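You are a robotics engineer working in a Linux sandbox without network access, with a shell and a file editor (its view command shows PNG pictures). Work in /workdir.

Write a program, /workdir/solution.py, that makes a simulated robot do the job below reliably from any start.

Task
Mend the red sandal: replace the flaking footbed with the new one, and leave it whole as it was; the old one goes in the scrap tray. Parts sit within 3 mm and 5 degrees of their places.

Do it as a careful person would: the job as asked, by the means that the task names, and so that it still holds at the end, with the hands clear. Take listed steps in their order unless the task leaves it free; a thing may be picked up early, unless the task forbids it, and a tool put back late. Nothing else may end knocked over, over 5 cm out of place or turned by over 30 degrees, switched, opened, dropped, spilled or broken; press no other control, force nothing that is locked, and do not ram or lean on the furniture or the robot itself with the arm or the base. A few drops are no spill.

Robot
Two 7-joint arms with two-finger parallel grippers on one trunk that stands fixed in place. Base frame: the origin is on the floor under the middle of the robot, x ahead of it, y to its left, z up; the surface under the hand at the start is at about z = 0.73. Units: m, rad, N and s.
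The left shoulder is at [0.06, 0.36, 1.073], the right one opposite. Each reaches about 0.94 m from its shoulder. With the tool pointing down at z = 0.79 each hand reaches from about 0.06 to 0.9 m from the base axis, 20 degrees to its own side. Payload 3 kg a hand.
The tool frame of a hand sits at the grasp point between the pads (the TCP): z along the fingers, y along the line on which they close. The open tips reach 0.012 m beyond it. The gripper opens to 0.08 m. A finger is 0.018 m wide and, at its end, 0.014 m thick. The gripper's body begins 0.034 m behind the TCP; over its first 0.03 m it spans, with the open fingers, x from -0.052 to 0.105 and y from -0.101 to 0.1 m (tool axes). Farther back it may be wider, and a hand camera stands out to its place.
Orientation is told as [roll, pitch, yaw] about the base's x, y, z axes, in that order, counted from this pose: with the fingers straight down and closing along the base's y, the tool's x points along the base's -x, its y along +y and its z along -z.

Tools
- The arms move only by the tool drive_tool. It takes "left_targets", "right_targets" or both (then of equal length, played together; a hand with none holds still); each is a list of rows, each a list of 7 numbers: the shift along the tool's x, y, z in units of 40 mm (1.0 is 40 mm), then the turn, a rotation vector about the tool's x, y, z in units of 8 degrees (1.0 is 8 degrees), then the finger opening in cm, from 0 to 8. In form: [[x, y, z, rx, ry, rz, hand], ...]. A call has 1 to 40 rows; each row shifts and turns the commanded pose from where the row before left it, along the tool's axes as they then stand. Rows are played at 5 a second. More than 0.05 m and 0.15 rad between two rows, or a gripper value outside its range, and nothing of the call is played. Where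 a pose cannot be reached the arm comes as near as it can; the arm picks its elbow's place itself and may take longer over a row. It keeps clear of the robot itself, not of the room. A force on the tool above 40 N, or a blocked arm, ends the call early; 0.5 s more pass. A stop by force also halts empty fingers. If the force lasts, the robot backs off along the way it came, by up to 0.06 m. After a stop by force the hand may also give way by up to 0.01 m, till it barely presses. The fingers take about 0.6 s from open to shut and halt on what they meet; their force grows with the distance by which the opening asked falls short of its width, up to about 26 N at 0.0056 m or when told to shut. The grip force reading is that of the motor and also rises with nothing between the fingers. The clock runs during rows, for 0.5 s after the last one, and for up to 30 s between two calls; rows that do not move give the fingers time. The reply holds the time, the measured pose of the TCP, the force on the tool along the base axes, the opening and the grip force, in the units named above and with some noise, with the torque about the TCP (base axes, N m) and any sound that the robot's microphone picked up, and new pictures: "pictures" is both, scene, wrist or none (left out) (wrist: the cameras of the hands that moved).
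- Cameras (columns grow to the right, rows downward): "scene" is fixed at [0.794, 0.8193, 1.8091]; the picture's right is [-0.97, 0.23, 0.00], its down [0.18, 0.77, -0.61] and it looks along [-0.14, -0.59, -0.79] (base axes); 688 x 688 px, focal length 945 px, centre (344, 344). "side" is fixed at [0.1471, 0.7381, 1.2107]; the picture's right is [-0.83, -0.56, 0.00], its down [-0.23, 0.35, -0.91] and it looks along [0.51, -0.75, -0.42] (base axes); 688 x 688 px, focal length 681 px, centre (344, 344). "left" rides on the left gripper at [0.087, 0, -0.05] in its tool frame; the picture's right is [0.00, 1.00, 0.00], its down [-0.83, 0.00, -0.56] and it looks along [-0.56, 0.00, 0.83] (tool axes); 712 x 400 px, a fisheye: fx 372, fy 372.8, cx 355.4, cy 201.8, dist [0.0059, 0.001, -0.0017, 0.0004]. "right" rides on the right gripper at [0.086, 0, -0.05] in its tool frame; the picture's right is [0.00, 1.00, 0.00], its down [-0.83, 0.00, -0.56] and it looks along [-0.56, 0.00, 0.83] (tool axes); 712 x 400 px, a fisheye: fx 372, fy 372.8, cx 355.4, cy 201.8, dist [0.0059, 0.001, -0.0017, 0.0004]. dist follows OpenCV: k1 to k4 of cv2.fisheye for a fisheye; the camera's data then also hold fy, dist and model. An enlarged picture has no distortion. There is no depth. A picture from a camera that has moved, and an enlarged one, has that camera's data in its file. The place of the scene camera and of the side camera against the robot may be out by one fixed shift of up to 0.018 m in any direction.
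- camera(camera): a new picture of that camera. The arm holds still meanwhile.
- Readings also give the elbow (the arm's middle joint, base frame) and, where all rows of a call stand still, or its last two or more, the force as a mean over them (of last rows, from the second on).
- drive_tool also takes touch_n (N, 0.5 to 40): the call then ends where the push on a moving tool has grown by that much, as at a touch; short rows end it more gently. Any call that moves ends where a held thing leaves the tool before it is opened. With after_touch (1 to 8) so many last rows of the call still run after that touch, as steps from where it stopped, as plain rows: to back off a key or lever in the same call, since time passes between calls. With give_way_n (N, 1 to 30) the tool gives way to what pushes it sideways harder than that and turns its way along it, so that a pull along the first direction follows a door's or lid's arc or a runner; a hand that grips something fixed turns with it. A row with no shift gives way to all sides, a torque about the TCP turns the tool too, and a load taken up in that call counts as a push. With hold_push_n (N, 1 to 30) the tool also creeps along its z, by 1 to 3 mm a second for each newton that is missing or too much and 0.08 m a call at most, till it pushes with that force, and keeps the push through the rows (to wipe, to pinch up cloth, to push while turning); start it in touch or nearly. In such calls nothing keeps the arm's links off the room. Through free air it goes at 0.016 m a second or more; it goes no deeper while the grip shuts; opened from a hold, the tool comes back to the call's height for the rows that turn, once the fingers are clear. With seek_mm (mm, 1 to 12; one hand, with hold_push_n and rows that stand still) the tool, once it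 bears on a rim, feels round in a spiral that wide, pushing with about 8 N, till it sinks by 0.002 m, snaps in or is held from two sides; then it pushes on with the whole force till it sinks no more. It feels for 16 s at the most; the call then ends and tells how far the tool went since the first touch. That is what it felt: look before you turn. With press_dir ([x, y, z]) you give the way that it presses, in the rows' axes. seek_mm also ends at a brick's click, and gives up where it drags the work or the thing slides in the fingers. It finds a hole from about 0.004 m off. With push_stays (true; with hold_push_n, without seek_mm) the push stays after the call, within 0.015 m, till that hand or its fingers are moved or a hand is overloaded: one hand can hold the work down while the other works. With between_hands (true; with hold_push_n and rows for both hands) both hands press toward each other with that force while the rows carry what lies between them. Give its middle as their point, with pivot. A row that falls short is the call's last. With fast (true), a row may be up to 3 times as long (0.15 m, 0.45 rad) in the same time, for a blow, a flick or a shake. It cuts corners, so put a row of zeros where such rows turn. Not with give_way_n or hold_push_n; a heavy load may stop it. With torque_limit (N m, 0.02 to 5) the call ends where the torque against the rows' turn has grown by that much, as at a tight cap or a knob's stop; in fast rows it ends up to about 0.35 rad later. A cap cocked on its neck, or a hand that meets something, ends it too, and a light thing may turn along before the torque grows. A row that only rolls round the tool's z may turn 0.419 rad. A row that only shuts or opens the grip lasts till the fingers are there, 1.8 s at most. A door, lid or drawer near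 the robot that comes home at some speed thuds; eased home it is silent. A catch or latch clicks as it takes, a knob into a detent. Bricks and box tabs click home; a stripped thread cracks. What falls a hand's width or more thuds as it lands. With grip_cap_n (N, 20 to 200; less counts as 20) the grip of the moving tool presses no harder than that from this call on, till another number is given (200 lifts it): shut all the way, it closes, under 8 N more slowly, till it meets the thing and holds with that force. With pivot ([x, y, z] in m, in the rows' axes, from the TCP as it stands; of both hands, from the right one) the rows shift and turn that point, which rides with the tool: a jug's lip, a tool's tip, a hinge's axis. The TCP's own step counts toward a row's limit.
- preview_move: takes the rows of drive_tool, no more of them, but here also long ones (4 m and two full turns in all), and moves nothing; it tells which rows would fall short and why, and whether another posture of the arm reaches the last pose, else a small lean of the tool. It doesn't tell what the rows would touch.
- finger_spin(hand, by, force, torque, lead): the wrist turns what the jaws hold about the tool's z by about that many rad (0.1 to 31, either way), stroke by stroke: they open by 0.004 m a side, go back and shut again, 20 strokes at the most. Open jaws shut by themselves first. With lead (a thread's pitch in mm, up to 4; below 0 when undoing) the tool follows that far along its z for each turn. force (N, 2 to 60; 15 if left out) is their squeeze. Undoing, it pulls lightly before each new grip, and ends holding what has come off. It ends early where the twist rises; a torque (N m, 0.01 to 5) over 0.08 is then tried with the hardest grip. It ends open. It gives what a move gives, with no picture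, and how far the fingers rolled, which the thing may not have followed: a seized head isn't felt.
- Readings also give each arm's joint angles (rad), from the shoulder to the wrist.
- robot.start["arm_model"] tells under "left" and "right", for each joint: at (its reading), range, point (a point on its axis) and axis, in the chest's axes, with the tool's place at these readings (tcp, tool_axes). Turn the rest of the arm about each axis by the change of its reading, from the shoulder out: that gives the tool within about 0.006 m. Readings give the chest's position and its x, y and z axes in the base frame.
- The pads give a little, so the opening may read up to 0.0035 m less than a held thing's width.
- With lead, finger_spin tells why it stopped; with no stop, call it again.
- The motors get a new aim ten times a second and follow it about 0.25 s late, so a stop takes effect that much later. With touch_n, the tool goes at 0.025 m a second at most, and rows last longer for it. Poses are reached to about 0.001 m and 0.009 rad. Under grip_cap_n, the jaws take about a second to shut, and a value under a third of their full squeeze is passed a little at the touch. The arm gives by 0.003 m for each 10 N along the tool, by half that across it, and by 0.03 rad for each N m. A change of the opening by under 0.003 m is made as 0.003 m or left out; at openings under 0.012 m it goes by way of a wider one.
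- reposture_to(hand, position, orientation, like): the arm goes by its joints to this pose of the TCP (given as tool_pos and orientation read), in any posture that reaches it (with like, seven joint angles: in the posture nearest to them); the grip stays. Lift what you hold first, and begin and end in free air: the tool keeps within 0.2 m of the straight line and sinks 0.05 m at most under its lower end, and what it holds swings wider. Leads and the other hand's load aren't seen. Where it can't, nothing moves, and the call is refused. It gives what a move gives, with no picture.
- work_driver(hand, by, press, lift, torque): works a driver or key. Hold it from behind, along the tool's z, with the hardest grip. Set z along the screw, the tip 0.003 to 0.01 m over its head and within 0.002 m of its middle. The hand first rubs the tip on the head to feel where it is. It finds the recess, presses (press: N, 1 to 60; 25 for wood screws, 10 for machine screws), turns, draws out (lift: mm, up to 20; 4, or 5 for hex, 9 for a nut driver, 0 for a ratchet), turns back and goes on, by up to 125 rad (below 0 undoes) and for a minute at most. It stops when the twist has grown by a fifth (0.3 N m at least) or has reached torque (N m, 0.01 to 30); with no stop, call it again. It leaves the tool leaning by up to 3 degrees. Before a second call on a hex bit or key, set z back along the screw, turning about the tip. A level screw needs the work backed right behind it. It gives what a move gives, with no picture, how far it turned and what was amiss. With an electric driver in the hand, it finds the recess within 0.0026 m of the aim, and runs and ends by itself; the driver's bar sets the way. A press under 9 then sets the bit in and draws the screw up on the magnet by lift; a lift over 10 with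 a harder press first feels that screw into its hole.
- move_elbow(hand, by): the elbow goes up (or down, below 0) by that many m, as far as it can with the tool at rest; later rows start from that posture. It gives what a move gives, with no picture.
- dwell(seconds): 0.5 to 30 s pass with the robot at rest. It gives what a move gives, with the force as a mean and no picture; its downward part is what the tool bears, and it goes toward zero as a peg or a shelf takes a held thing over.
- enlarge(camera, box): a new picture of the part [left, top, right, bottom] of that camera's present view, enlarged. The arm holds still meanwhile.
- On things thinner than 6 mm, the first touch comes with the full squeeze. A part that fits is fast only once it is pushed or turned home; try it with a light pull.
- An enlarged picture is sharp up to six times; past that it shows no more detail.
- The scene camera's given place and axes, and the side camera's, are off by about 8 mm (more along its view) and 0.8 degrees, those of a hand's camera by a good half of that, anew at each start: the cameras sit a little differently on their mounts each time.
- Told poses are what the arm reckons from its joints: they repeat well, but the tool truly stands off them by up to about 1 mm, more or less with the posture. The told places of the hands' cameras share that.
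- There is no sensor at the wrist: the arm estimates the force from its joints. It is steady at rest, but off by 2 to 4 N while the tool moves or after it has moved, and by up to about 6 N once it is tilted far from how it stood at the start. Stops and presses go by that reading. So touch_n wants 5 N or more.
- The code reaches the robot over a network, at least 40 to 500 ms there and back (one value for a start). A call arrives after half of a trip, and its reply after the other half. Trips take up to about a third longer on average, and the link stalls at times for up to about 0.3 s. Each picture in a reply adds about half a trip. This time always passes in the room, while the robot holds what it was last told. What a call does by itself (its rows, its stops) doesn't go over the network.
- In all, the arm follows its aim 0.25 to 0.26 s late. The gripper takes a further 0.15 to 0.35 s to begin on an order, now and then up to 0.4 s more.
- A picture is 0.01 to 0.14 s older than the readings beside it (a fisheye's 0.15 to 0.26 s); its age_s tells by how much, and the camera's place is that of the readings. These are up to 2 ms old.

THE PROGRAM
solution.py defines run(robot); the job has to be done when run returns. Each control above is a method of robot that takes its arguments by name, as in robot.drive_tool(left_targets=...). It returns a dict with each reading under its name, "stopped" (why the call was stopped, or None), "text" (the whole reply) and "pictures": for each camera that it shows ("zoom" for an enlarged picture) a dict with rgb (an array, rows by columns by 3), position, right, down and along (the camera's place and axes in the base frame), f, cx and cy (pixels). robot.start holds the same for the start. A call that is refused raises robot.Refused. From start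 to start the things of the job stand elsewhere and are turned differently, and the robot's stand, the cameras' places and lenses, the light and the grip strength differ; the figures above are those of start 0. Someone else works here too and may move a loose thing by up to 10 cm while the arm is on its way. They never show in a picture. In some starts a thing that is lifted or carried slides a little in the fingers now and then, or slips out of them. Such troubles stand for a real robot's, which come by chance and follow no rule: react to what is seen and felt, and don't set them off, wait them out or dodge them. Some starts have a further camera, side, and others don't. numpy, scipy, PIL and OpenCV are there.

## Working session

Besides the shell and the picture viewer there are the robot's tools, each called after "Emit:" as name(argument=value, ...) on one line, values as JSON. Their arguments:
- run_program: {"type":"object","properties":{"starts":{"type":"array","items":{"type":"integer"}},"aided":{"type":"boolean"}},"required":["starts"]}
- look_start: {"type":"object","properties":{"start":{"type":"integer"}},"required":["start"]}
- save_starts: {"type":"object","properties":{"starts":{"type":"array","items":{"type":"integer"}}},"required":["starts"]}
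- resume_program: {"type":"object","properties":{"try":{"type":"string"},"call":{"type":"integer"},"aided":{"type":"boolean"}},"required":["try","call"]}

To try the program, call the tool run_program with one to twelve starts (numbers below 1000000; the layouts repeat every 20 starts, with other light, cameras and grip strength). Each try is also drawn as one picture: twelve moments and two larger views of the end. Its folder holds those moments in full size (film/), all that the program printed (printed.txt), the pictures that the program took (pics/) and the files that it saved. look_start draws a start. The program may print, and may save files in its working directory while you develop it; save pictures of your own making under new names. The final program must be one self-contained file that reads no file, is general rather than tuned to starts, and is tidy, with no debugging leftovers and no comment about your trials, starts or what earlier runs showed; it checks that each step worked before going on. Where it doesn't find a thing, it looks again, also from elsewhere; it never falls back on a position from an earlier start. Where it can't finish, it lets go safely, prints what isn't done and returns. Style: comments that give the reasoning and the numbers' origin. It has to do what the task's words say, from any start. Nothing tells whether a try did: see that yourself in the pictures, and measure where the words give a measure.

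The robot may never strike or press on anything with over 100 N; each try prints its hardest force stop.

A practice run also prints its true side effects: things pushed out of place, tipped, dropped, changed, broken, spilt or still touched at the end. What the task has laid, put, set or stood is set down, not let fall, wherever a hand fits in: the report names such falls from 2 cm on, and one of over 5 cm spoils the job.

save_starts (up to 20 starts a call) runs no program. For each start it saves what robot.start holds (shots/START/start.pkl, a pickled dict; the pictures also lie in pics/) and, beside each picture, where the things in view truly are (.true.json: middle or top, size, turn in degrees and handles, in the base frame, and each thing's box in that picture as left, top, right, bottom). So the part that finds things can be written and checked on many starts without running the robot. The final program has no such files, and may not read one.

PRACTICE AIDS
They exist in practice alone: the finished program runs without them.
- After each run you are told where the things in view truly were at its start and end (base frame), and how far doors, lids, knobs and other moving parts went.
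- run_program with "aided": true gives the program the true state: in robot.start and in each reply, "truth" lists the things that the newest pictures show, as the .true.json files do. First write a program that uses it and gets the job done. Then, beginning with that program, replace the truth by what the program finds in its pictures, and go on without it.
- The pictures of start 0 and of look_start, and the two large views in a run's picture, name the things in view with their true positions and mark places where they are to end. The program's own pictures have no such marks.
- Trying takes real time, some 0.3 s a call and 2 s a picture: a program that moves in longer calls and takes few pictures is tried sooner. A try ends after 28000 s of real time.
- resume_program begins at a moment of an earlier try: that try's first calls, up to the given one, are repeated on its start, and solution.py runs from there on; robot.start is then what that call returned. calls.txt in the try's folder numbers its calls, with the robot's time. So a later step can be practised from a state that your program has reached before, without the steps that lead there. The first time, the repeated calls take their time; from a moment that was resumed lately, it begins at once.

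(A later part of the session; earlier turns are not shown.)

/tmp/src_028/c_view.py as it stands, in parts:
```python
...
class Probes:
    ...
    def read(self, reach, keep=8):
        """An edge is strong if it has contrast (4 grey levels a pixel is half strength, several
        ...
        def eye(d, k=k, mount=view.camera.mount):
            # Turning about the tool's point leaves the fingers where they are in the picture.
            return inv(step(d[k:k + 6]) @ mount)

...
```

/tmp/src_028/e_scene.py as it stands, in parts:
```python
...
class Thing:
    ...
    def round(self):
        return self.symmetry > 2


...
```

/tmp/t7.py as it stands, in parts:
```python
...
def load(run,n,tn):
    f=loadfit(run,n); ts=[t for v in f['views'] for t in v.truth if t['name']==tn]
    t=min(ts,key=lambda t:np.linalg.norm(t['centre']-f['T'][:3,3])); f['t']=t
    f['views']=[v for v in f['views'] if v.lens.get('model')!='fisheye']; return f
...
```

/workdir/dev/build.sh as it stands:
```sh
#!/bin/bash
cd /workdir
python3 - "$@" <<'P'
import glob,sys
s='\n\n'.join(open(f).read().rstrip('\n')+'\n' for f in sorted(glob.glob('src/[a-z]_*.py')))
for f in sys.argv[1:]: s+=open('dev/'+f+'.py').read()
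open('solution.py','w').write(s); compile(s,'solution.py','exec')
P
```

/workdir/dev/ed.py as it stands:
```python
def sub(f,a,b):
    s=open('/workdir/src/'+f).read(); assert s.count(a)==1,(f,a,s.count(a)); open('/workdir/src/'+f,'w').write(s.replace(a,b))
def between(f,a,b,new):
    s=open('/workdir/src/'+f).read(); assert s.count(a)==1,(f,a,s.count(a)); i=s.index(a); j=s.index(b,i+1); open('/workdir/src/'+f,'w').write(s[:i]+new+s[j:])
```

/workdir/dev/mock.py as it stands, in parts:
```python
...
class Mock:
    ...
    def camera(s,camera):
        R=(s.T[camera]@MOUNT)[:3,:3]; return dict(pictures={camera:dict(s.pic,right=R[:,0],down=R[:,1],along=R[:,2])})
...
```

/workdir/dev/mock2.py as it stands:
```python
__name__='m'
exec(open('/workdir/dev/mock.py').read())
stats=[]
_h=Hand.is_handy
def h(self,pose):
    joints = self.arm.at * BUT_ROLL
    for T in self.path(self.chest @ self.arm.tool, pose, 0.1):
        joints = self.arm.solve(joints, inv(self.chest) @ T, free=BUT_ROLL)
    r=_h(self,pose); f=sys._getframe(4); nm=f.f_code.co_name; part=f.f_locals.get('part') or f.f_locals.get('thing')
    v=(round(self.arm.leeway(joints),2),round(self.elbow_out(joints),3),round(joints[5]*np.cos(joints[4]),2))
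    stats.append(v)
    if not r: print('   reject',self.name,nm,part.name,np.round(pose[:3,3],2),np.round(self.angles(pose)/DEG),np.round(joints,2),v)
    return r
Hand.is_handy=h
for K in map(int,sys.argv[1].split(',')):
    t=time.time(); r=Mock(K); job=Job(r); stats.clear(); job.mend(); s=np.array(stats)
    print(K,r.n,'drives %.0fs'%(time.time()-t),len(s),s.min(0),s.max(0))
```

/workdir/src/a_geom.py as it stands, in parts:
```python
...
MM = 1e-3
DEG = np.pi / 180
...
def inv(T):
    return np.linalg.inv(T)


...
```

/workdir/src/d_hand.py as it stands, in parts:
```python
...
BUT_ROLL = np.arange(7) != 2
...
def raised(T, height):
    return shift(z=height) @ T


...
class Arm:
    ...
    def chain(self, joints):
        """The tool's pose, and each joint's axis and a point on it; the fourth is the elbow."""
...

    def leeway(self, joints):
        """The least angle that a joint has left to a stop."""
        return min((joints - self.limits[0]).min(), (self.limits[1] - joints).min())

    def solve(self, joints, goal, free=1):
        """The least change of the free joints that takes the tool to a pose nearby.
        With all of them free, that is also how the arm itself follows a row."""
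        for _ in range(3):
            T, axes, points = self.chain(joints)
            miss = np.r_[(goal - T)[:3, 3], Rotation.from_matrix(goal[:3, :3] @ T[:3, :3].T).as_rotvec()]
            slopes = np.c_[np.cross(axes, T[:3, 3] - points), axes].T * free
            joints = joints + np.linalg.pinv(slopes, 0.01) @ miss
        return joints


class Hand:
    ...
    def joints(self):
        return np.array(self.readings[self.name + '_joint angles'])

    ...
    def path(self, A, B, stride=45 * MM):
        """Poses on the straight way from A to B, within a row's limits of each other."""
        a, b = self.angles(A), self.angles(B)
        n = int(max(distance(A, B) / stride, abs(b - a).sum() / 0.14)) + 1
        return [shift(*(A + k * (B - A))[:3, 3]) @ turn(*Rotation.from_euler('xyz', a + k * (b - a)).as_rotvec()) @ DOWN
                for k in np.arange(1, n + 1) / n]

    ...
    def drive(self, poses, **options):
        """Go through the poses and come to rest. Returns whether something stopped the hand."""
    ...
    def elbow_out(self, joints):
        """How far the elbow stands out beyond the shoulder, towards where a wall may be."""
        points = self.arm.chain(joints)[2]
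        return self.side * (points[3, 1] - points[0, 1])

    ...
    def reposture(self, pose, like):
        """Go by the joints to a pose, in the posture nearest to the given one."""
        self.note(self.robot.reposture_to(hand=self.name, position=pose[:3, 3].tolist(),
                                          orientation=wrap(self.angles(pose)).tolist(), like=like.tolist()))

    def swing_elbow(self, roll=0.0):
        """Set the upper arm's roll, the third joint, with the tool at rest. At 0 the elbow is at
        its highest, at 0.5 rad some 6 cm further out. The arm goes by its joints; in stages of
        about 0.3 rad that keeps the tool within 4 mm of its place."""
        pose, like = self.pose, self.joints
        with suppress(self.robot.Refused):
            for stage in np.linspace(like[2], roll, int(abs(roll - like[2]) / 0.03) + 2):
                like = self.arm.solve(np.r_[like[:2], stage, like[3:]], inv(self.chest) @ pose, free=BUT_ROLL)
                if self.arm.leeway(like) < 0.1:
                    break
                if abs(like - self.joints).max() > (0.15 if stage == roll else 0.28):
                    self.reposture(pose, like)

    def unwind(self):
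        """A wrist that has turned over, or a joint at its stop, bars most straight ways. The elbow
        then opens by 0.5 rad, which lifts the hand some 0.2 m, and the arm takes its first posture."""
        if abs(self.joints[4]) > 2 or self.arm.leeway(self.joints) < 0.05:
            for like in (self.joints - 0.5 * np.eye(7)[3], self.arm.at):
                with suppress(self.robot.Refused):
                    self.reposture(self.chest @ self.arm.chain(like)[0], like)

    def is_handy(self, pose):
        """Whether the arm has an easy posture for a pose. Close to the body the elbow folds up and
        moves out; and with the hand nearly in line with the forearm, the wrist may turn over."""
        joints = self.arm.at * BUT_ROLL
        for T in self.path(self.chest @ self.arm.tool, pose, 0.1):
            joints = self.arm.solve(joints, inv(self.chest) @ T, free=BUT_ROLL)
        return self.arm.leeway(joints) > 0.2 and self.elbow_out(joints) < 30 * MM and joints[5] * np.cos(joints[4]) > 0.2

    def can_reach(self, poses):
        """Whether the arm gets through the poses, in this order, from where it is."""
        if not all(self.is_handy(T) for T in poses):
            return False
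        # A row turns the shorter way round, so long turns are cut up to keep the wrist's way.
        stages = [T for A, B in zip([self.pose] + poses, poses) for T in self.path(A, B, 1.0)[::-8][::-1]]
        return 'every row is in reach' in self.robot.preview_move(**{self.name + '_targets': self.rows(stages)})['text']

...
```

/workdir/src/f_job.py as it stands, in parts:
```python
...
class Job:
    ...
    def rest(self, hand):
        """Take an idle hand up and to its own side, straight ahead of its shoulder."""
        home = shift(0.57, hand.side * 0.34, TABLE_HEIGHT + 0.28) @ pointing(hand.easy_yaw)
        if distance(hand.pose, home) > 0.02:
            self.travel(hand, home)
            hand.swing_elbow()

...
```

```bash
cd /workdir; pkill -f mock2; python3 - <<'P'
exec(open('dev/ed.py').read())
sub('d_hand.py','''        return self.arm.leeway(joints) > 0.2 and self.elbow_out(joints) < 30 * MM and joints[5] * np.cos(joints[4]) > 0.2
''','''        return self.arm.leeway(joints) > 0.15 and self.elbow_out(joints) < 30 * MM and abs(joints[4]) < 1.75 and joints[5] > 0.12
''')
P
sed -i "s/if not r: print(/if not r and (nm,part.name) not in seen and not seen.add((nm,part.name)): print(/; s/^stats=\[\]/stats=[]; seen=set()/; s/stats.clear();/stats.clear(); seen.clear();/; s/np.round(joints,2),v)/np.round(joints,2),np.array(v))/" dev/mock2.py
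rm /tmp/mock_*; for g in 0,1,2,3,4,5 6,7,8,9,10,11; do (OMP_NUM_THREADS=1 timeout 560 python3 dev/mock2.py $g > /tmp/mock_$g.txt 2>&1 &) ; done; sleep 300; cat /tmp/mock_*.txt | cut -c1-200 | head -50
```

```text
   reject left choose the toe strap [0.36 0.15 0.77] [  0.  -0. -90.] [ 0.62  0.27 -0.    2.8  -0.01  0.07 -0.94] [ 0.24  -0.095  0.07 ]
   reject left choose the heel pad [0.43 0.17 0.75] [ 0. -0.  0.] [ 0.48  0.42 -0.    2.61 -0.01  0.12  0.49] [ 0.43  -0.095  0.12 ]
Done.
0 242 drives 28s 113 [ 0.19 -0.23 -0.04] [ 1.27  -0.009  1.39 ]
Done.
1 242 drives 26s 78 [ 0.23  -0.161  0.09 ] [1.28  0.011 1.4  ]
   reject right choose the toe strap [ 0.34 -0.1   0.77] [ 0. -0. 90.] [ 0.74  0.28 -0.    2.75 -0.    0.11 -0.83] [ 0.29  -0.113  0.11 ]
Done.
2 244 drives 27s 88 [ 0.22  -0.177 -0.05 ] [ 1.22  -0.011  1.46 ]
   reject right choose the toe strap [ 0.37 -0.14  0.77] [ 0. -0. 90.] [ 0.63  0.3  -0.    2.74  0.01  0.11 -0.95] [ 0.3   -0.102  0.11 ]
Done.
3 241 drives 26s 83 [ 0.23  -0.185 -0.02 ] [ 1.28  -0.009  1.62 ]
   reject right choose the toe strap [ 0.36 -0.12  0.77] [ 0. -0. 90.] [ 0.68  0.3   0.    2.74 -0.    0.1  -0.89] [ 0.29  -0.108  0.1  ]
Done.
4 245 drives 27s 83 [ 0.24  -0.205 -0.04 ] [1.28  0.002 1.31 ]
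Done.
5 244 drives 24s 78 [ 0.46  -0.182  0.15 ] [ 1.15  -0.017  1.53 ]
   reject right choose the toe strap [ 0.36 -0.12  0.77] [ 0. -0. 90.] [ 0.69  0.29  0.    2.75  0.01  0.1  -0.9 ] [ 0.29  -0.108  0.1  ]
Done.
6 244 drives 26s 83 [ 0.23  -0.161 -0.04 ] [ 1.12  -0.009  1.18 ]
   reject left choose the toe strap [0.37 0.14 0.77] [  0.  -0. -90.] [ 0.63  0.3   0.    2.74  0.    0.11 -0.94] [ 0.3   -0.101  0.11 ]
Done.
7 243 drives 27s 83 [ 0.25  -0.162 -0.02 ] [1.26  0.008 1.31 ]
   reject left choose the toe strap [0.36 0.15 0.77] [  0.  -0. -90.] [ 0.62  0.28 -0.    2.8  -0.01  0.07 -0.95] [ 0.24  -0.096  0.07 ]
Done.
8 241 drives 24s 83 [ 0.19  -0.176 -0.04 ] [ 1.21  -0.008  1.24 ]
   reject right choose the toe strap [ 0.34 -0.1   0.77] [ 0. -0. 90.] [ 0.74  0.29  0.    2.75 -0.01  0.1  -0.83] [ 0.29  -0.113  0.1  ]
Done.
9 243 drives 29s 88 [ 0.23 -0.17 -0.05] [ 1.27 -0.01  1.23]
   reject left choose the toe strap [0.36 0.15 0.77] [  0.  -0. -90.] [ 0.61  0.28  0.    2.8  -0.02  0.07 -0.94] [ 0.24  -0.095  0.07 ]
Done.
10 241 drives 24s 83 [ 0.19  -0.163 -0.04 ] [ 1.19  -0.008  1.21 ]
   reject right choose the toe strap [ 0.34 -0.12  0.77] [ 0. -0. 90.] [ 0.71  0.27 -0.    2.78 -0.    0.09 -0.86] [ 0.26  -0.107  0.09 ]
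Done.
11 245 drives 27s 88 [ 0.2  -0.17 -0.05] [ 1.11  -0.016  1.16 ]
```

```bash
cd /workdir; python3 - <<'P'
exec(open('dev/ed.py').read())
between('d_hand.py','    def swing_elbow','    def can_reach','''    def swing_elbow(self, roll=0.0):
        """Set the upper arm's roll, the third joint, with the tool at rest. At 0 the elbow is at
        its highest, at 0.5 rad some 6 cm further out. The arm goes by its joints; in stages of
        about 0.3 rad that keeps the tool within 4 mm of its place."""
        pose, like = self.pose, self.joints
        with suppress(self.robot.Refused):
            for stage in np.linspace(like[2], roll, int(abs(roll - like[2]) / 0.03) + 2):
                like = self.arm.solve(np.r_[like[:2], stage, like[3:]], inv(self.chest) @ pose, free=BUT_ROLL)
                if self.arm.is_bound(like, 0.1):
                    break
                if abs(like - self.joints).max() > (0.15 if stage == roll else 0.28):
                    self.reposture(pose, like)

    def unwind(self):
        """Get an arm that is bound out of it by its joints: the elbow opens by 0.5 rad, which
        lifts the hand some 0.2 m, and from there the arm takes its first posture."""
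        if self.arm.is_bound(self.joints, 0.05):
            for like in (self.joints - 0.5 * np.eye(7)[3], self.arm.at):
                with suppress(self.robot.Refused):
                    self.reposture(self.chest @ self.arm.chain(like)[0], like)

    def is_handy(self, pose):
        """Whether the arm has an easy posture for a pose. Close to the body the elbow folds up and
        moves out, and a hand that leans towards the shoulder bends the wrist backwards."""
        joints = self.arm.at * BUT_ROLL
        for T in self.path(self.chest @ self.arm.tool, pose, 0.1):
            joints = self.arm.solve(joints, inv(self.chest) @ T, free=BUT_ROLL)
        return not self.arm.is_bound(joints, 0.15) and self.elbow_out(joints) < 30 * MM and joints[5] > -0.1

''')
between('d_hand.py','    def leeway','    def solve','''    def is_bound(self, joints, margin):
        """Whether a joint is near a stop, or the forearm has rolled by more than 100 degrees: the
        wrist is then turning over, and comes to its stops on most straight ways."""
        return abs(joints - self.limits).min() < margin or abs(joints[4]) > 100 * DEG

''')
P
sed -i 's/round(self.arm.leeway(joints),2)/round(abs(joints-self.arm.limits).min(),2)/' dev/mock2.py
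python3 - <<'P'
s=open('/workdir/src/d_hand.py').read()
s=s.replace("return abs(joints - self.limits).min() < margin or","return np.min([joints - self.limits[0], self.limits[1] - joints]) < margin or")
open('/workdir/src/d_hand.py','w').write(s)
P
rm /tmp/mock_*; for g in 0,1,2,3,4,5 6,7,8,9,10,11; do (OMP_NUM_THREADS=1 timeout 560 python3 dev/mock2.py $g > /tmp/mock_$g.txt 2>&1 &) ; done; sleep 190; cat /tmp/mock_*.txt | cut -c1-200 | grep -v Done| head -30; ls runs | grep 010_
```

```text
0 240 drives 27s 78 [ 0.19  -0.171  0.01 ] [ 1.27  -0.009  1.39 ]
1 242 drives 27s 78 [ 0.23  -0.161  0.09 ] [1.28  0.011 1.4  ]
2 244 drives 27s 78 [ 0.23  -0.177  0.09 ] [ 1.22  -0.011  1.46 ]
3 241 drives 28s 78 [ 0.23  -0.185  0.09 ] [ 1.28  -0.009  1.62 ]
4 244 drives 25s 78 [ 0.25  -0.205  0.09 ] [1.28  0.002 1.31 ]
5 244 drives 23s 78 [ 0.46  -0.182  0.15 ] [ 1.15  -0.017  1.53 ]
6 244 drives 26s 78 [ 0.25  -0.161  0.05 ] [ 1.12  -0.009  1.18 ]
7 243 drives 28s 78 [ 0.26  -0.162  0.09 ] [1.26  0.008 1.31 ]
8 241 drives 26s 78 [ 0.19  -0.176  0.02 ] [ 1.21  -0.008  1.24 ]
9 243 drives 27s 78 [ 0.23  -0.161  0.09 ] [ 1.27 -0.01  1.23]
10 240 drives 23s 78 [ 0.19  -0.163  0.01 ] [ 1.19  -0.008  1.21 ]
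11 245 drives 24s 78 [ 0.21  -0.161  0.09 ] [ 1.07  -0.016  1.16 ]
010_start0
010_start1
010_start10
010_start11
010_start2
010_start3
010_start4
010_start5
010_start6
010_start7
010_start8
010_start9
```

```bash
cd /workdir; python3 - <<'P'
import pickle
am=pickle.load(open('shots/12/start.pkl','rb'))['arm_model']
open('dev/probe_unwind.py','w').write('\n_AM=%r\n'%am+'''
def run(robot):
    if 'arm_model' not in robot.start: robot.start['arm_model']=_AM
    job=Job(robot); h=job.right
    print(h.joints,h.pose[:3,3],h.arm.is_bound(h.joints,0.05))
    r0=h.reposture
    def r(p,l):
        try: r0(p,l)
        except robot.Refused as e: print('refused',e); raise
        print(np.round(l,2),np.round(p[:3,3],3),'->',h.joints,np.round(h.pose[:3,3],3),h.readings['text'][:200].split('left_')[0],h.readings['right_elbow'])
    h.reposture=r
    h.opening=0
    h.unwind()
    robot.camera(camera='scene')
''')
P
dev/build.sh probe_unwind; grep -n '^67[789] ' runs/028_start12/calls.txt
```

```text
677:677 1095.5 s reposture_to
678:678 1096.5 s drive_tool
679:679 1097.3 s drive_tool
```

Emit:
resume_program(try="028_start12", call=686)

```text
start 12: the program ran to its end; ended at 1112 s after 3 calls; force stops 0; side effects: none; picture: runs/029_start12/film.png
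truly, at the start (base frame, m): red sandal sole middle [0.612, 0.008, 0.747], turned -124.0 degrees; new footbed middle [0.622, 0.29, 0.748], turned 0.0 degrees; heel pad middle [0.662, 0.083, 0.757], turned -124.0 degrees; toe strap middle [0.581, -0.038, 0.775], turned -124.0 degrees; ankle strap middle [0.656, 0.073, 0.786], turned -124.0 degrees; brass cap middle [0.533, -0.005, 0.763], turned -124.0 degrees; brass cap middle [0.63, -0.07, 0.763], turned -124.0 degrees; brass cap middle [0.605, 0.085, 0.763], turned -124.0 degrees; brass cap middle [0.686, 0.03, 0.763], turned -124.0 degrees; flaking footbed middle [0.612, 0.008, 0.751], turned -124.0 degrees; scrap tray top [0.585, -0.301, 0.734], turned -105.0 degrees; scrap tray middle [0.585, -0.301, 0.745], turned -105.0 degrees; leaflet middle [0.88, 0.05, 0.863], turned -89.0 degrees
truly, at the end (base frame, m): red sandal sole middle [0.5, 0.002, 0.747], turned -2.0 degrees; new footbed middle [0.501, 0.002, 0.751], turned -2.0 degrees; heel pad middle [0.411, 0.005, 0.757], turned -37.0 degrees; toe strap middle [0.556, 0.001, 0.775], turned -2.0 degrees; ankle strap middle [0.311, -0.045, 0.762], turned -2.0 degrees; brass cap middle [0.596, -0.087, 0.737], turned 78.0 degrees; brass cap middle [0.595, 0.105, 0.736], turned -2.0 degrees; brass cap middle [0.476, -0.09, 0.736], turned 89.0 degrees; brass cap middle [0.491, 0.075, 0.736], turned 1.0 degrees; flaking footbed middle [0.586, -0.3, 0.736], turned -14.0 degrees; scrap tray top [0.585, -0.301, 0.734], turned -105.0 degrees; scrap tray middle [0.585, -0.301, 0.745], turned -105.0 degrees
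[ 0.637  0.461  0.346  2.145  2.852 -0.569 -1.925] [ 0.3062 -0.0457  0.8357] True
[ 0.64  0.46  0.35  1.64  2.85 -0.57 -1.92] [0.446 0.111 0.985] -> [ 0.579  0.471  0.431  1.651  2.777 -0.576 -1.864] [0.446 0.111 0.984] clock: 1107.0
 [0.2169, -0.2158, 1.3211]
[ 0.09 -0.03  0.08  2.26  0.    0.91  0.17] [ 0.567 -0.273  1.015] -> [ 0.204 -0.035 -0.035  2.262  0.     0.913  0.168] [ 0.567 -0.273  1.016] clock: 1111.6
 [0.13, -0.348, 1.3921]
```

```bash
cd /workdir; sed -n '/set_aside/,$p' runs/028_start2/spy.txt | head -14 | cut -c1-200; sed -n 56,72p runs/028_start2/calls.txt; python3 - <<'P'
import pickle
am=pickle.load(open('shots/2/start.pkl','rb'))['arm_model']
open('dev/probe_pop.py','w').write('\n_AM=%r\n'%am+'''
def run(robot):
    if 'arm_model' not in robot.start: robot.start['arm_model']=_AM
    job=Job(robot); h,o=job.left,job.right; h.opening=o.opening=0
    def show(t):
        r=h.readings; print(t,'L',r['left_ft_force'],np.round(h.pose[:3,3],4),'R',r['right_ft_force'],np.round(o.pose[:3,3],4),r['right_moment'],h.sounds,(r['stopped'] or '')[:90] if 'stopped' in r else '')
    show('start')
    for k in range(8):
        s=h.drive([raised(h.pose,0.6*MM)]); show(k)
        if s or 'pop' in h.sounds: break
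    print(h.readings['text'][:1500])
''')
P
dev/build.sh probe_pop
```

```text
[0 0s] PLAN [('set_aside', 'left front', 'drop', 0.25, 1), ('set_aside', 'pad', 'drop', 0.3, 1), ('put_on', 'left rear', 'drop', 0.8, 1)]
[0 0s] get_bearings ['the sandal'] real 0
[12 16s]   calibrate 3 views  [array([0.1, 0.8, 1.3])]
[12 16s]   calibrate 3 views  [array([-4.2,  4.2,  1.5])]
[12 16s]   fit 1 detect red sandal sole sup 0.49 moved [-6.   7.9  2.5] [-0.3  0.2 -1. ] err [ 0.1 -3.1  2.5] yaw -121/-121 tilt 0/0
[12 16s]   fit 2 detect red sandal sole sup 0.20 moved [ 4.2 -7.9 -0.5] [ 0.1  0.1 -2.1] err [10.2 -3.9 -0.5] yaw 58/-121 tilt 0/0
[12 16s]   fit 3 detect red sandal sole sup 0.19 moved [-20.    7.2   0.3] [0.1 0.1 0.8] err [-28.9  26.2   0.3] yaw -149/-121 tilt 0/0
[12 16s]   DETECT the sandal sup 0.49 [0.614 0.103 0.733] err [ 0.1 -3.1  2.5] yaw -121/-121 tilt 0/0
[12 16s]   fit 4 detect scrap tray sup 0.53 moved [-9.1  4.5  3. ] [0.2 0.1 1.7] err [-0.1 -0.5  3. ] yaw 12/-78 tilt 0/0
[12 16s]   fit 5 detect scrap tray sup 0.17 moved [-8.4 11.4 -2.6] [-0.   0.1  9.6] err [ 0.6  6.4 -2.6] yaw 180/-78 tilt 0/0
[12 16s]   fit 6 detect scrap tray sup 0.08 moved [ 7.2 -3.7 -0.7] [-0.1  0.   2.8] err [ 46.2 -38.7  -0.7] yaw 83/-78 tilt 0/0
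[12 16s]   DETECT the scrap tray sup 0.53 [ 0.581 -0.23   0.733] err [-0.1 -0.5  3. ] yaw 12/-78 tilt 0/0
[12 16s]   fit 7 detect new footbed sup 0.58 moved [6.9 0.4 1.1] [-0.3  0.  -0.2] err [-0.1 -4.6  1.6] yaw -0/0 tilt 0/0
[12 16s]   fit 8 detect new footbed sup 0.34 moved [-5.9 -6.7  6.8] [ 0.1 -0.   9.1] err [ -57.9 -236.7    7.3] yaw -121/0 tilt 0/0
56 122.8 s drive_tool
57 124.0 s drive_tool
58 125.5 s drive_tool
59 128.1 s drive_tool
60 129.6 s drive_tool
61 131.4 s drive_tool
62 132.6 s drive_tool
63 133.9 s drive_tool
64 135.1 s drive_tool
65 136.3 s drive_tool
66 137.5 s drive_tool
67 139.5 s drive_tool
68 140.8 s drive_tool
69 142.0 s drive_tool
70 143.2 s drive_tool
71 146.6 s drive_tool
72 148.4 s drive_tool
```

Emit:
resume_program(try="028_start2", call=66)

```text
start 2: the program ran to its end; ended at 143 s after 4 calls; force stops 1, the hardest at 40 N; side effects: rs toe strap is still touched; rs cap3 is still touched; picture: runs/030_start2/film.png
truly, at the start (base frame, m): red sandal sole middle [0.614, 0.106, 0.747], turned -121.0 degrees; new footbed middle [0.672, 0.34, 0.748], turned 0.0 degrees; heel pad middle [0.661, 0.184, 0.757], turned -121.0 degrees; toe strap middle [0.586, 0.059, 0.775], turned -121.0 degrees; ankle strap middle [0.654, 0.173, 0.786], turned -121.0 degrees; brass cap middle [0.536, 0.089, 0.763], turned -121.0 degrees; brass cap middle [0.636, 0.029, 0.763], turned -121.0 degrees; brass cap middle [0.603, 0.183, 0.763], turned -121.0 degrees; brass cap middle [0.687, 0.133, 0.763], turned -121.0 degrees; flaking footbed middle [0.614, 0.106, 0.751], turned -121.0 degrees; scrap tray top [0.581, -0.23, 0.734], turned -78.0 degrees; scrap tray middle [0.581, -0.23, 0.745], turned -78.0 degrees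; leaflet middle [0.909, 0.026, 0.863], turned -94.0 degrees
truly, at the end (base frame, m): red sandal sole middle [0.5, 0.003, 0.747], turned -2.0 degrees; new footbed middle [0.672, 0.34, 0.748], turned 0.0 degrees; heel pad middle [0.41, 0.007, 0.757], turned -8.0 degrees; toe strap middle [0.555, 0.001, 0.775], turned -1.0 degrees; ankle strap middle [0.423, 0.006, 0.786], turned -2.0 degrees; brass cap middle [0.553, -0.057, 0.763], turned -2.0 degrees; brass cap middle [0.557, 0.059, 0.763], turned -2.0 degrees; brass cap middle [0.439, -0.044, 0.763], turned -2.0 degrees; brass cap middle [0.442, 0.053, 0.765], turned -2.0 degrees; flaking footbed middle [0.5, 0.003, 0.751], turned -2.0 degrees; scrap tray top [0.581, -0.23, 0.734], turned -78.0 degrees; scrap tray middle [0.581, -0.23, 0.745], turned -78.0 degrees; leaflet middle [0.909, 0.026, 0.863], turned -94.0 degrees
start L [-0.1, 0.8, 2.6] [0.4413 0.0573 0.7727] R [-1.9, 0.3, 11.6] [0.5482 0.0098 0.8098] [-0.12, -0.03, 0.0]  
0 L [1.0, -0.2, 0.6] [0.4414 0.0573 0.7732] R [-1.8, 0.0, 12.3] [0.5484 0.0096 0.81  ] [-0.13, -0.03, 0.02]  
1 L [1.6, -0.1, 0.6] [0.4414 0.0569 0.7737] R [-1.7, -0.2, 12.7] [0.5486 0.0095 0.8102] [-0.15, -0.03, 0.02]  
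2 L [1.5, 0.0, 0.2] [0.4414 0.0568 0.7741] R [-1.4, -0.1, 12.9] [0.5487 0.0094 0.8103] [-0.16, -0.02, 0.02]  
3 L [0.7, 1.2, 2.8] [0.4418 0.0568 0.7749] R [-1.2, 1.8, 3.2] [0.5486 0.0092 0.8101] [-0.24, -0.19, -0.1] heard: pop stopped in row 2 (right hand): the force on the tool passed its limit at 40 N (the reading
clock: 143.3
left_tool_pos: [0.4418, 0.0568, 0.7749]
left_orientation: [-0.007, -0.318, -1.599]
left_ft_force: [0.7, 1.2, 2.8]
left_moment: [-0.03, 0.1, 0.02]
left_finger_gap: 0.013
left_gripper_force: 24.2
left_joint angles: [0.178, 0.489, 0.489, 2.464, 0.593, 0.086, -1.592]
left_elbow: [0.263, 0.2841, 1.318]
right_tool_pos: [0.5486, 0.0092, 0.8101]
right_orientation: [-0.005, -0.608, 1.541]
right_ft_force: [-1.2, 1.8, 3.2]
right_moment: [-0.24, -0.19, -0.1]
right_finger_gap: 0.0004
right_gripper_force: 0.3
right_joint angles: [0.037, 0.66, 0.609, 2.11, 0.85, 0.213, -1.871]
right_elbow: [0.3048, -0.304, 1.2809]
left joints allow a turn about the tool's z of: [3.491, -2.618]
chest position: [0.0002, -0.0002, 1.0729]
chest axes: [[1.0, 0.0, 0.0], [0.0, 1.0, 0.0], [0.0, 0.0, 1.0]]
heard: pop
stops so far: 1, the hardest at 40 N
stopped in row 2 (right hand): the force on the tool passed its limit at 40 N (the readings are from after the stop); the commanded pose is now the measured one
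```

```bash
cd /workdir; grep -ho 'passed its limit at [0-9]* N' runs/*/spy.txt | sort | uniq -c; grep -c 'heard: pop.*passed its limit' runs/0*/spy.txt | grep -v ':0' | tr '\n' ' '
```

```text
     29 passed its limit at 40 N
runs/012_start21/spy.txt:1 runs/012_start28/spy.txt:1 runs/018_start46/spy.txt:1 runs/020_start0/spy.txt:1 runs/024_start2/spy.txt:1 runs/025_start2/spy.txt:1 runs/025_start9/spy.txt:1 runs/028_start2/spy.txt:1 runs/028_start3/spy.txt:1 runs/028_start7/spy.txt:1 runs/028_start8/spy.txt:1 runs/028_start9/spy.txt:2 
```

```bash
cd /workdir; cat > /tmp/plan3 <<'P'
{3:[('set_aside','right rear','drop',0.2,1),('set_aside','pad','drop',0.4,1),('put_on','pad','drop',0.85,1)],
9:[('put_on','right rear','drop',0.8,1),('put_on','left front','drop',0.1,1),('put_on','left rear','drop',0.9,1)],
12:[('set_aside','right front','drop',0.15,1),('set_aside','toe','drop',0.3,1),('put_on','ankle','drop',0.5,1)],
13:[('set_aside','ankle','drop',0.5,1),('put_on','toe','drop',0.6,1)],
15:[('set_aside','toe','drop',0.15,1),('put_on','ankle','drop',0.75,1)],
16:[('set_aside','ankle','drop',0.25,1),('put_on','toe','drop',0.8,1)],
17:[('set_aside','toe','drop',0.5,1),('put_on','ankle','drop',0.25,1),('put_on','pad','drop',0.3,1)],
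18:[('set_aside','pad','drop',0.6,1),('put_on','toe','drop',0.4,1),('put_on','new','drop',0.5,2)],
}
P
python3 dev/mkfault.py /tmp/plan3; dev/build.sh spy fault
```

```text
(no output)
```

Emit:
run_program(starts=[3,9,12,13,15,16,17,18], aided=true)

```text
start 3: the program ran to its end; ended at 1479 s after 819 calls; force stops 0; side effects: none; picture: runs/031_start3/film.png
truly, at the start (base frame, m): red sandal sole middle [0.671, 0.091, 0.747], turned -90.0 degrees; new footbed middle [0.672, 0.34, 0.748], turned 0.0 degrees; heel pad middle [0.671, 0.182, 0.757], turned -90.0 degrees; toe strap middle [0.671, 0.037, 0.775], turned -90.0 degrees; ankle strap middle [0.671, 0.169, 0.786], turned -90.0 degrees; brass cap middle [0.613, 0.036, 0.763], turned -90.0 degrees; brass cap middle [0.729, 0.037, 0.763], turned -90.0 degrees; brass cap middle [0.622, 0.151, 0.763], turned -90.0 degrees; brass cap middle [0.72, 0.152, 0.763], turned -90.0 degrees; flaking footbed middle [0.671, 0.092, 0.751], turned -90.0 degrees; scrap tray top [0.665, -0.249, 0.734], turned -79.0 degrees; scrap tray middle [0.665, -0.249, 0.745], turned -79.0 degrees
truly, at the end (base frame, m): red sandal sole middle [0.67, 0.092, 0.747], turned -89.0 degrees; new footbed middle [0.67, 0.093, 0.751], turned -89.0 degrees; heel pad middle [0.667, 0.183, 0.757], turned 58.0 degrees; toe strap middle [0.671, 0.037, 0.775], turned -89.0 degrees; ankle strap middle [0.667, 0.17, 0.786], turned -88.0 degrees; brass cap middle [0.613, 0.036, 0.763], turned -88.0 degrees; brass cap middle [0.729, 0.039, 0.763], turned -90.0 degrees; brass cap middle [0.619, 0.151, 0.763], turned -169.0 degrees; brass cap middle [0.717, 0.154, 0.763], turned -88.0 degrees; flaking footbed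 middle [0.664, -0.25, 0.736], turned 11.0 degrees; scrap tray top [0.665, -0.249, 0.734], turned -79.0 degrees; scrap tray middle [0.665, -0.249, 0.745], turned -79.0 degrees
Setback: induced slip.
Setback: induced slip.
Setback: induced slip.
Setback: the right hand was stopped (stopped in row 7 (right hand): the held thing left the tool; the commanded pose is now the measured one).
Done.

start 9: the program ran to its end; ended at 1087 s after 627 calls; force stops 0; side effects: none; picture: runs/031_start9/film.png
truly, at the start (base frame, m): red sandal sole middle [0.554, 0.012, 0.747], turned -55.0 degrees; new footbed middle [0.672, 0.24, 0.748], turned 0.0 degrees; heel pad middle [0.502, 0.086, 0.757], turned -55.0 degrees; toe strap middle [0.586, -0.032, 0.775], turned -55.0 degrees; ankle strap middle [0.509, 0.076, 0.786], turned -55.0 degrees; brass cap middle [0.538, -0.066, 0.763], turned -55.0 degrees; brass cap middle [0.633, 0.001, 0.763], turned -55.0 degrees; brass cap middle [0.479, 0.033, 0.763], turned -55.0 degrees; brass cap middle [0.559, 0.09, 0.763], turned -55.0 degrees; flaking footbed middle [0.554, 0.012, 0.751], turned -55.0 degrees; scrap tray top [0.614, -0.335, 0.734], turned -103.0 degrees; scrap tray middle [0.614, -0.335, 0.745], turned -103.0 degrees; leaflet middle [0.931, 0.035, 0.863], turned -92.0 degrees
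truly, at the end (base frame, m): red sandal sole middle [0.552, 0.011, 0.747], turned -54.0 degrees; new footbed middle [0.552, 0.011, 0.751], turned -54.0 degrees; heel pad middle [0.498, 0.083, 0.757], turned -64.0 degrees; toe strap middle [0.585, -0.032, 0.775], turned -54.0 degrees; ankle strap middle [0.505, 0.074, 0.786], turned -53.0 degrees; brass cap middle [0.538, -0.067, 0.763], turned -53.0 degrees; brass cap middle [0.631, 0.002, 0.763], turned -76.0 degrees; brass cap middle [0.477, 0.031, 0.763], turned -65.0 degrees; brass cap middle [0.556, 0.089, 0.763], turned 95.0 degrees; flaking footbed middle [0.611, -0.335, 0.736], turned -13.0 degrees; scrap tray top [0.614, -0.335, 0.734], turned -103.0 degrees; scrap tray middle [0.614, -0.335, 0.745], turned -103.0 degrees
Setback: induced slip.
Setback: induced slip.
Setback: induced slip.
Done.

start 12: the program ran to its end; ended at 2696 s after 1660 calls; force stops 0; side effects: none; picture: runs/031_start12/film.png
truly, at the start (base frame, m): red sandal sole middle [0.612, 0.008, 0.747], turned -124.0 degrees; new footbed middle [0.622, 0.29, 0.748], turned 0.0 degrees; heel pad middle [0.662, 0.083, 0.757], turned -124.0 degrees; toe strap middle [0.581, -0.038, 0.775], turned -124.0 degrees; ankle strap middle [0.656, 0.073, 0.786], turned -124.0 degrees; brass cap middle [0.533, -0.005, 0.763], turned -124.0 degrees; brass cap middle [0.63, -0.07, 0.763], turned -124.0 degrees; brass cap middle [0.605, 0.085, 0.763], turned -124.0 degrees; brass cap middle [0.686, 0.03, 0.763], turned -124.0 degrees; flaking footbed middle [0.612, 0.008, 0.751], turned -124.0 degrees; scrap tray top [0.585, -0.301, 0.734], turned -105.0 degrees; scrap tray middle [0.585, -0.301, 0.745], turned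 -105.0 degrees; leaflet middle [0.88, 0.05, 0.863], turned -89.0 degrees
truly, at the end (base frame, m): red sandal sole middle [0.449, 0.03, 0.747], turned 0.0 degrees; new footbed middle [0.622, 0.29, 0.748], turned 0.0 degrees; heel pad middle [0.36, 0.03, 0.757], turned -5.0 degrees; toe strap middle [0.504, 0.031, 0.775], turned 0.0 degrees; ankle strap middle [0.371, 0.03, 0.786], turned 0.0 degrees; brass cap middle [0.596, -0.104, 0.737], turned -61.0 degrees; brass cap middle [0.594, 0.104, 0.736], turned -2.0 degrees; brass cap middle [0.476, -0.09, 0.736], turned 89.0 degrees; brass cap middle [0.445, 0.105, 0.736], turned -1.0 degrees; flaking footbed middle [0.449, 0.03, 0.751], turned 0.0 degrees; scrap tray top [0.585, -0.301, 0.734], turned -105.0 degrees; scrap tray middle [0.585, -0.301, 0.745], turned -105.0 degrees
Setback: induced slip.
Setback: the right front cap cannot be stood up.
Setback: the right front cap cannot be stood up.
Setback: the right front cap cannot be stood up.
Setback: the right front cap cannot be stood up.
Setback: the right front cap cannot be stood up.
Not done: take off the right front cap, take off the ankle strap, take off the toe strap, take off the heel pad, throw out the old footbed, put on the new footbed, put on the heel pad, put on the toe strap, put on the ankle strap, put on the right front cap, put on the right rear cap, put on the left front cap, put on the left rear cap, put back the sandal

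start 13: the program ran to its end; ended at 1069 s after 573 calls; force stops 0; side effects: none; picture: runs/031_start13/film.png
truly, at the start (base frame, m): red sandal sole middle [0.667, 0.031, 0.747], turned -61.0 degrees; new footbed middle [0.722, 0.29, 0.748], turned 0.0 degrees; heel pad middle [0.623, 0.109, 0.757], turned -61.0 degrees; toe strap middle [0.693, -0.017, 0.775], turned -61.0 degrees; ankle strap middle [0.629, 0.099, 0.786], turned -61.0 degrees; brass cap middle [0.642, -0.046, 0.763], turned -61.0 degrees; brass cap middle [0.744, 0.011, 0.763], turned -61.0 degrees; brass cap middle [0.594, 0.059, 0.763], turned -61.0 degrees; brass cap middle [0.68, 0.107, 0.763], turned -61.0 degrees; flaking footbed middle [0.666, 0.031, 0.751], turned -61.0 degrees; scrap tray top [0.644, -0.256, 0.734], turned -99.0 degrees; scrap tray middle [0.644, -0.256, 0.745], turned -99.0 degrees; leaflet middle [0.968, 0.147, 0.863], turned -88.0 degrees
truly, at the end (base frame, m): red sandal sole middle [0.666, 0.03, 0.747], turned -60.0 degrees; new footbed middle [0.666, 0.031, 0.751], turned -60.0 degrees; heel pad middle [0.619, 0.108, 0.757], turned -59.0 degrees; toe strap middle [0.694, -0.017, 0.775], turned -60.0 degrees; ankle strap middle [0.626, 0.097, 0.786], turned -59.0 degrees; brass cap middle [0.643, -0.046, 0.763], turned -59.0 degrees; brass cap middle [0.744, 0.012, 0.763], turned -60.0 degrees; brass cap middle [0.593, 0.057, 0.763], turned -59.0 degrees; brass cap middle [0.678, 0.107, 0.763], turned -59.0 degrees; flaking footbed middle [0.644, -0.256, 0.736], turned -10.0 degrees; scrap tray top [0.644, -0.256, 0.734], turned -99.0 degrees; scrap tray middle [0.644, -0.256, 0.745], turned -99.0 degrees
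Setback: induced slip.
Setback: the fingers missed the toe strap.
Setback: induced slip.
Done.

start 15: the program ran to its end; ended at 265 s after 157 calls; force stops 0; side effects: none; picture: runs/031_start15/film.png
truly, at the start (base frame, m): red sandal sole middle [0.593, 0.087, 0.747], turned -160.0 degrees; new footbed middle [0.722, 0.29, 0.748], turned 0.0 degrees; heel pad middle [0.678, 0.118, 0.757], turned -160.0 degrees; toe strap middle [0.542, 0.068, 0.775], turned -160.0 degrees; ankle strap middle [0.667, 0.114, 0.786], turned -160.0 degrees; brass cap middle [0.522, 0.122, 0.763], turned -160.0 degrees; brass cap middle [0.562, 0.013, 0.763], turned -160.0 degrees; brass cap middle [0.633, 0.154, 0.763], turned -160.0 degrees; brass cap middle [0.667, 0.062, 0.763], turned -160.0 degrees; flaking footbed middle [0.594, 0.087, 0.751], turned -160.0 degrees; scrap tray top [0.668, -0.281, 0.734], turned -76.0 degrees; scrap tray middle [0.668, -0.281, 0.745], turned -76.0 degrees
truly, at the end (base frame, m): red sandal sole middle [0.593, 0.087, 0.747], turned -160.0 degrees; new footbed middle [0.722, 0.29, 0.748], turned 0.0 degrees; heel pad middle [0.678, 0.118, 0.757], turned -160.0 degrees; toe strap middle [0.542, 0.068, 0.775], turned -160.0 degrees; ankle strap middle [0.667, 0.114, 0.786], turned -160.0 degrees; brass cap middle [0.522, 0.122, 0.763], turned -160.0 degrees; brass cap middle [0.562, 0.013, 0.763], turned -160.0 degrees; brass cap middle [0.633, 0.154, 0.763], turned -160.0 degrees; brass cap middle [0.667, 0.062, 0.763], turned -160.0 degrees; flaking footbed middle [0.594, 0.087, 0.751], turned -160.0 degrees; scrap tray top [0.668, -0.281, 0.734], turned -76.0 degrees; scrap tray middle [0.668,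 -0.281, 0.745], turned -76.0 degrees
Setback: no grip on the sandal serves.
Setback: no grip on the sandal serves.
Setback: no grip on the sandal serves.
Setback: no grip on the sandal serves.
Setback: no grip on the sandal serves.
Setback: no grip on the sandal serves.
Not done: turn the sandal, take off the left rear cap, take off the left front cap, take off the right rear cap, take off the right front cap, take off the ankle strap, take off the toe strap, take off the heel pad, throw out the old footbed, put on the new footbed, put on the heel pad, put on the toe strap, put on the ankle strap, put on the right front cap, put on the right rear cap, put on the left front cap, put on the left rear cap, put back the sandal

start 16: the program ran to its end; ended at 966 s after 528 calls; force stops 0; side effects: none; picture: runs/031_start16/film.png
truly, at the start (base frame, m): red sandal sole middle [0.651, -0.013, 0.747], turned -72.0 degrees; new footbed middle [0.722, 0.24, 0.748], turned 0.0 degrees; heel pad middle [0.623, 0.073, 0.757], turned -72.0 degrees; toe strap middle [0.668, -0.065, 0.775], turned -72.0 degrees; ankle strap middle [0.627, 0.061, 0.786], turned -72.0 degrees; brass cap middle [0.613, -0.083, 0.763], turned -72.0 degrees; brass cap middle [0.723, -0.047, 0.763], turned -72.0 degrees; brass cap middle [0.586, 0.029, 0.763], turned -72.0 degrees; brass cap middle [0.679, 0.06, 0.763], turned -72.0 degrees; flaking footbed middle [0.651, -0.013, 0.751], turned -72.0 degrees; scrap tray top [0.732, -0.336, 0.734], turned -91.0 degrees; scrap tray middle [0.732, -0.336, 0.745], turned -91.0 degrees
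truly, at the end (base frame, m): red sandal sole middle [0.651, -0.015, 0.747], turned -71.0 degrees; new footbed middle [0.651, -0.014, 0.751], turned -71.0 degrees; heel pad middle [0.62, 0.07, 0.757], turned -69.0 degrees; toe strap middle [0.67, -0.066, 0.775], turned -71.0 degrees; ankle strap middle [0.624, 0.059, 0.786], turned -70.0 degrees; brass cap middle [0.614, -0.086, 0.763], turned -70.0 degrees; brass cap middle [0.724, -0.047, 0.763], turned -71.0 degrees; brass cap middle [0.585, 0.026, 0.763], turned -71.0 degrees; brass cap middle [0.677, 0.058, 0.763], turned -70.0 degrees; flaking footbed middle [0.731, -0.334, 0.736], turned -1.0 degrees; scrap tray top [0.732, -0.336, 0.734], turned -91.0 degrees; scrap tray middle [0.732, -0.336, 0.745], turned -91.0 degrees
Setback: induced slip.
Setback: induced slip.
Done.

start 17: the program ran to its end; ended at 1088 s after 674 calls; force stops 0; side effects: none; picture: runs/031_start17/film.png
truly, at the start (base frame, m): red sandal sole middle [0.534, 0.04, 0.747], turned -110.0 degrees; new footbed middle [0.622, 0.29, 0.748], turned 0.0 degrees; heel pad middle [0.564, 0.124, 0.757], turned -110.0 degrees; toe strap middle [0.515, -0.012, 0.775], turned -110.0 degrees; ankle strap middle [0.56, 0.113, 0.786], turned -110.0 degrees; brass cap middle [0.46, 0.008, 0.763], turned -110.0 degrees; brass cap middle [0.569, -0.032, 0.763], turned -110.0 degrees; brass cap middle [0.508, 0.113, 0.763], turned -110.0 degrees; brass cap middle [0.6, 0.08, 0.763], turned -110.0 degrees; flaking footbed middle [0.534, 0.04, 0.751], turned -110.0 degrees; scrap tray top [0.621, -0.309, 0.734], turned -84.0 degrees; scrap tray middle [0.621, -0.309, 0.745], turned -84.0 degrees
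truly, at the end (base frame, m): red sandal sole middle [0.532, 0.041, 0.747], turned -109.0 degrees; new footbed middle [0.532, 0.041, 0.751], turned -109.0 degrees; heel pad middle [0.561, 0.126, 0.757], turned -108.0 degrees; toe strap middle [0.514, -0.011, 0.775], turned -110.0 degrees; ankle strap middle [0.557, 0.115, 0.786], turned -109.0 degrees; brass cap middle [0.46, 0.008, 0.763], turned -109.0 degrees; brass cap middle [0.569, -0.029, 0.763], turned -109.0 degrees; brass cap middle [0.506, 0.114, 0.763], turned -109.0 degrees; brass cap middle [0.598, 0.082, 0.763], turned -102.0 degrees; flaking footbed middle [0.62, -0.31, 0.736], turned 7.0 degrees; scrap tray top [0.621, -0.309, 0.734], turned -84.0 degrees; scrap tray middle [0.621, -0.309, 0.745], turned -84.0 degrees
Setback: induced slip.
Setback: induced slip.
Setback: no grip on the heel pad serves.
Setback: induced slip.
Done.

start 18: the program ran to its end; ended at 968 s after 638 calls; force stops 0; side effects: none; picture: runs/031_start18/film.png
truly, at the start (base frame, m): red sandal sole middle [0.529, 0.057, 0.747], turned -67.0 degrees; new footbed middle [0.622, 0.34, 0.748], turned 0.0 degrees; heel pad middle [0.493, 0.14, 0.757], turned -67.0 degrees; toe strap middle [0.55, 0.006, 0.775], turned -67.0 degrees; ankle strap middle [0.498, 0.128, 0.786], turned -67.0 degrees; brass cap middle [0.497, -0.017, 0.763], turned -67.0 degrees; brass cap middle [0.604, 0.029, 0.763], turned -67.0 degrees; brass cap middle [0.46, 0.093, 0.763], turned -67.0 degrees; brass cap middle [0.55, 0.131, 0.763], turned -67.0 degrees; flaking footbed middle [0.528, 0.057, 0.751], turned -67.0 degrees; scrap tray top [0.593, -0.258, 0.734], turned -110.0 degrees; scrap tray middle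 [0.593, -0.258, 0.745], turned -110.0 degrees; leaflet middle [0.885, 0.129, 0.863], turned -91.0 degrees
truly, at the end (base frame, m): red sandal sole middle [0.527, 0.057, 0.747], turned -66.0 degrees; new footbed middle [0.527, 0.056, 0.751], turned -66.0 degrees; heel pad middle [0.489, 0.137, 0.757], turned -77.0 degrees; toe strap middle [0.549, 0.007, 0.775], turned -67.0 degrees; ankle strap middle [0.494, 0.127, 0.786], turned -66.0 degrees; brass cap middle [0.496, -0.017, 0.763], turned -65.0 degrees; brass cap middle [0.602, 0.03, 0.763], turned -66.0 degrees; brass cap middle [0.457, 0.091, 0.763], turned -66.0 degrees; brass cap middle [0.547, 0.131, 0.763], turned -65.0 degrees; flaking footbed middle [0.593, -0.257, 0.736], turned -20.0 degrees; scrap tray top [0.593, -0.258, 0.734], turned -110.0 degrees; scrap tray middle [0.593, -0.258, 0.745], turned -110.0 degrees; leaflet middle [0.885, 0.129, 0.863], turned -91.0 degrees
Setback: induced slip.
Setback: induced slip.
Setback: induced slip.
Setback: something is in the way at the ankle strap.
Done.
```

```bash
cd /workdir; grep 'FOUND\|regrip by\|shut\|FAULT\|now\|!!\|slide' runs/031_start12/spy.txt | awk '/FAULT/{c=1} c' | cut -c1-150 | head -48
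```

```text
[174 284s] FAULT ('set_aside', 'right front', 'drop', 0.15, 1) [ 0.559 -0.063  0.783]
[176 286s]   shut right gap 0.0 gf 30.4
[177 286s]    now [([0.578, -0.066, 0.737], 19.0, 90), ([0.594, 0.104, 0.736], -2.0, 0), ([0.476, -0.09, 0.736], 89.0, 0), ([0.445, 0.105, 0.736], -1.
[177 286s]   !! set_aside induced slip
[178 287s]   shut right gap 0.0 gf 30.8
[206 327s]   FOUND the right front cap [ 0.572 -0.068  0.737] err [-0.6  0.7  0.5] yaw 23/19 tilt 90/90
[206 327s] slide ['the sandal'] real 815
[215 353s]   shut left gap 37.1 gf 38.9
[222 367s]   regrip by left [   0.  -25. -157.] -> [   0.   45. -157.] [ 0.593 -0.106  0.745]
[229 380s]   shut left gap 10.9 gf 39.1
[271 440s]   FOUND the right front cap [ 0.599 -0.1    0.737] err [-1.5 -0.1  2.1] yaw -149/22 tilt 70/88
[272 440s]   regrip by right [-5. -0. 31.] -> [ 0.  0. 31.] [ 0.6   -0.102  0.749]
[278 460s]   shut right gap 10.6 gf 38.9
[313 504s]   FOUND the right front cap [ 0.592 -0.099  0.737] err [-0.9 -0.1  0.5] yaw -61/32 tilt 90/90
[314 504s]   regrip by right [ -0.  -0. 119.] -> [ -0.  -0. 119.] [ 0.592 -0.1    0.749]
[320 522s]   shut right gap 12.2 gf 39.0
[356 569s]   FOUND the right front cap [ 0.591 -0.1    0.737] err [-1.3 -0.1  0.5] yaw -67/27 tilt 90/90
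[357 569s]   regrip by right [  0.  -0. 113.] -> [  0.  -0. 113.] [ 0.593 -0.099  0.749]
[363 588s]   shut right gap 12.2 gf 39.0
[398 634s]   FOUND the right front cap [ 0.592 -0.1    0.737] err [-1.6  0.2  0.5] yaw -69/23 tilt 90/90
[399 634s]   regrip by right [  0.  -0. 111.] -> [ -0.  -0. 111.] [ 0.593 -0.099  0.749]
[405 653s]   shut right gap 12.2 gf 38.5
[442 701s]   FOUND the right front cap [ 0.593 -0.1    0.737] err [-0.6  0.5  0.5] yaw -72/21 tilt 90/90
[443 701s]   regrip by right [  0.   0. 108.] -> [ -0.  -0. 108.] [ 0.593 -0.099  0.749]
[451 722s]   shut right gap 12.3 gf 39.1
[488 772s]   FOUND the right front cap [ 0.593 -0.099  0.737] err [-0.7 -0.   0.5] yaw -75/19 tilt 90/90
[488 772s]   !! recover the right front cap cannot be stood up
[516 822s]   FOUND the right front cap [ 0.592 -0.099  0.737] err [-0.9 -0.1  0.5] yaw -73/19 tilt 90/90
[517 822s]   regrip by right [  0.   0. 107.] -> [  0.  -0. 107.] [ 0.593 -0.099  0.749]
[523 840s]   shut right gap 12.3 gf 39.1
[558 888s]   FOUND the right front cap [ 0.593 -0.099  0.737] err [-0.9  0.2  0.5] yaw -76/17 tilt 90/90
[559 888s]   regrip by right [  0.  -0. 104.] -> [ -0.  -0. 104.] [ 0.594 -0.099  0.749]
[567 909s]   shut right gap 12.2 gf 38.4
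[602 956s]   FOUND the right front cap [ 0.593 -0.099  0.737] err [-1.1 -0.2  0.5] yaw -80/14 tilt 90/90
[603 956s]   regrip by right [  0.  -0. 100.] -> [  0.  -0. 100.] [ 0.594 -0.099  0.749]
[609 976s]   shut right gap 12.3 gf 39.0
[644 1023s]   FOUND the right front cap [ 0.593 -0.099  0.737] err [-0.9 -0.2  0.5] yaw -82/10 tilt 90/90
[645 1023s]   regrip by right [ 0. -0. 98.] -> [-0. -0. 98.] [ 0.594 -0.099  0.749]
[651 1044s]   shut right gap 12.2 gf 38.9
[688 1095s]   FOUND the right front cap [ 0.594 -0.099  0.737] err [-1.5  0.2  0.5] yaw -85/7 tilt 90/90
[689 1095s]   regrip by right [ 0.  0. 95.] -> [ 0. -0. 95.] [ 0.594 -0.099  0.749]
[696 1115s]   shut right gap 12.2 gf 39.4
[733 1165s]   FOUND the right front cap [ 0.594 -0.097  0.737] err [-0.9  0.5  0.5] yaw -96/4 tilt 90/90
[734 1165s]   regrip by right [ 0. -0. 84.] -> [ 0. -0. 84.] [ 0.596 -0.099  0.749]
[740 1185s]   shut right gap 12.3 gf 38.7
[777 1235s]   FOUND the right front cap [ 0.596 -0.098  0.737] err [-1.1  0.7  0.5] yaw -101/-8 tilt 90/90
[777 1235s]   !! recover the right front cap cannot be stood up
[805 1284s]   FOUND the right front cap [ 0.596 -0.098  0.737] err [-1.3  0.9  0.5] yaw -99/-8 tilt 90/90
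```

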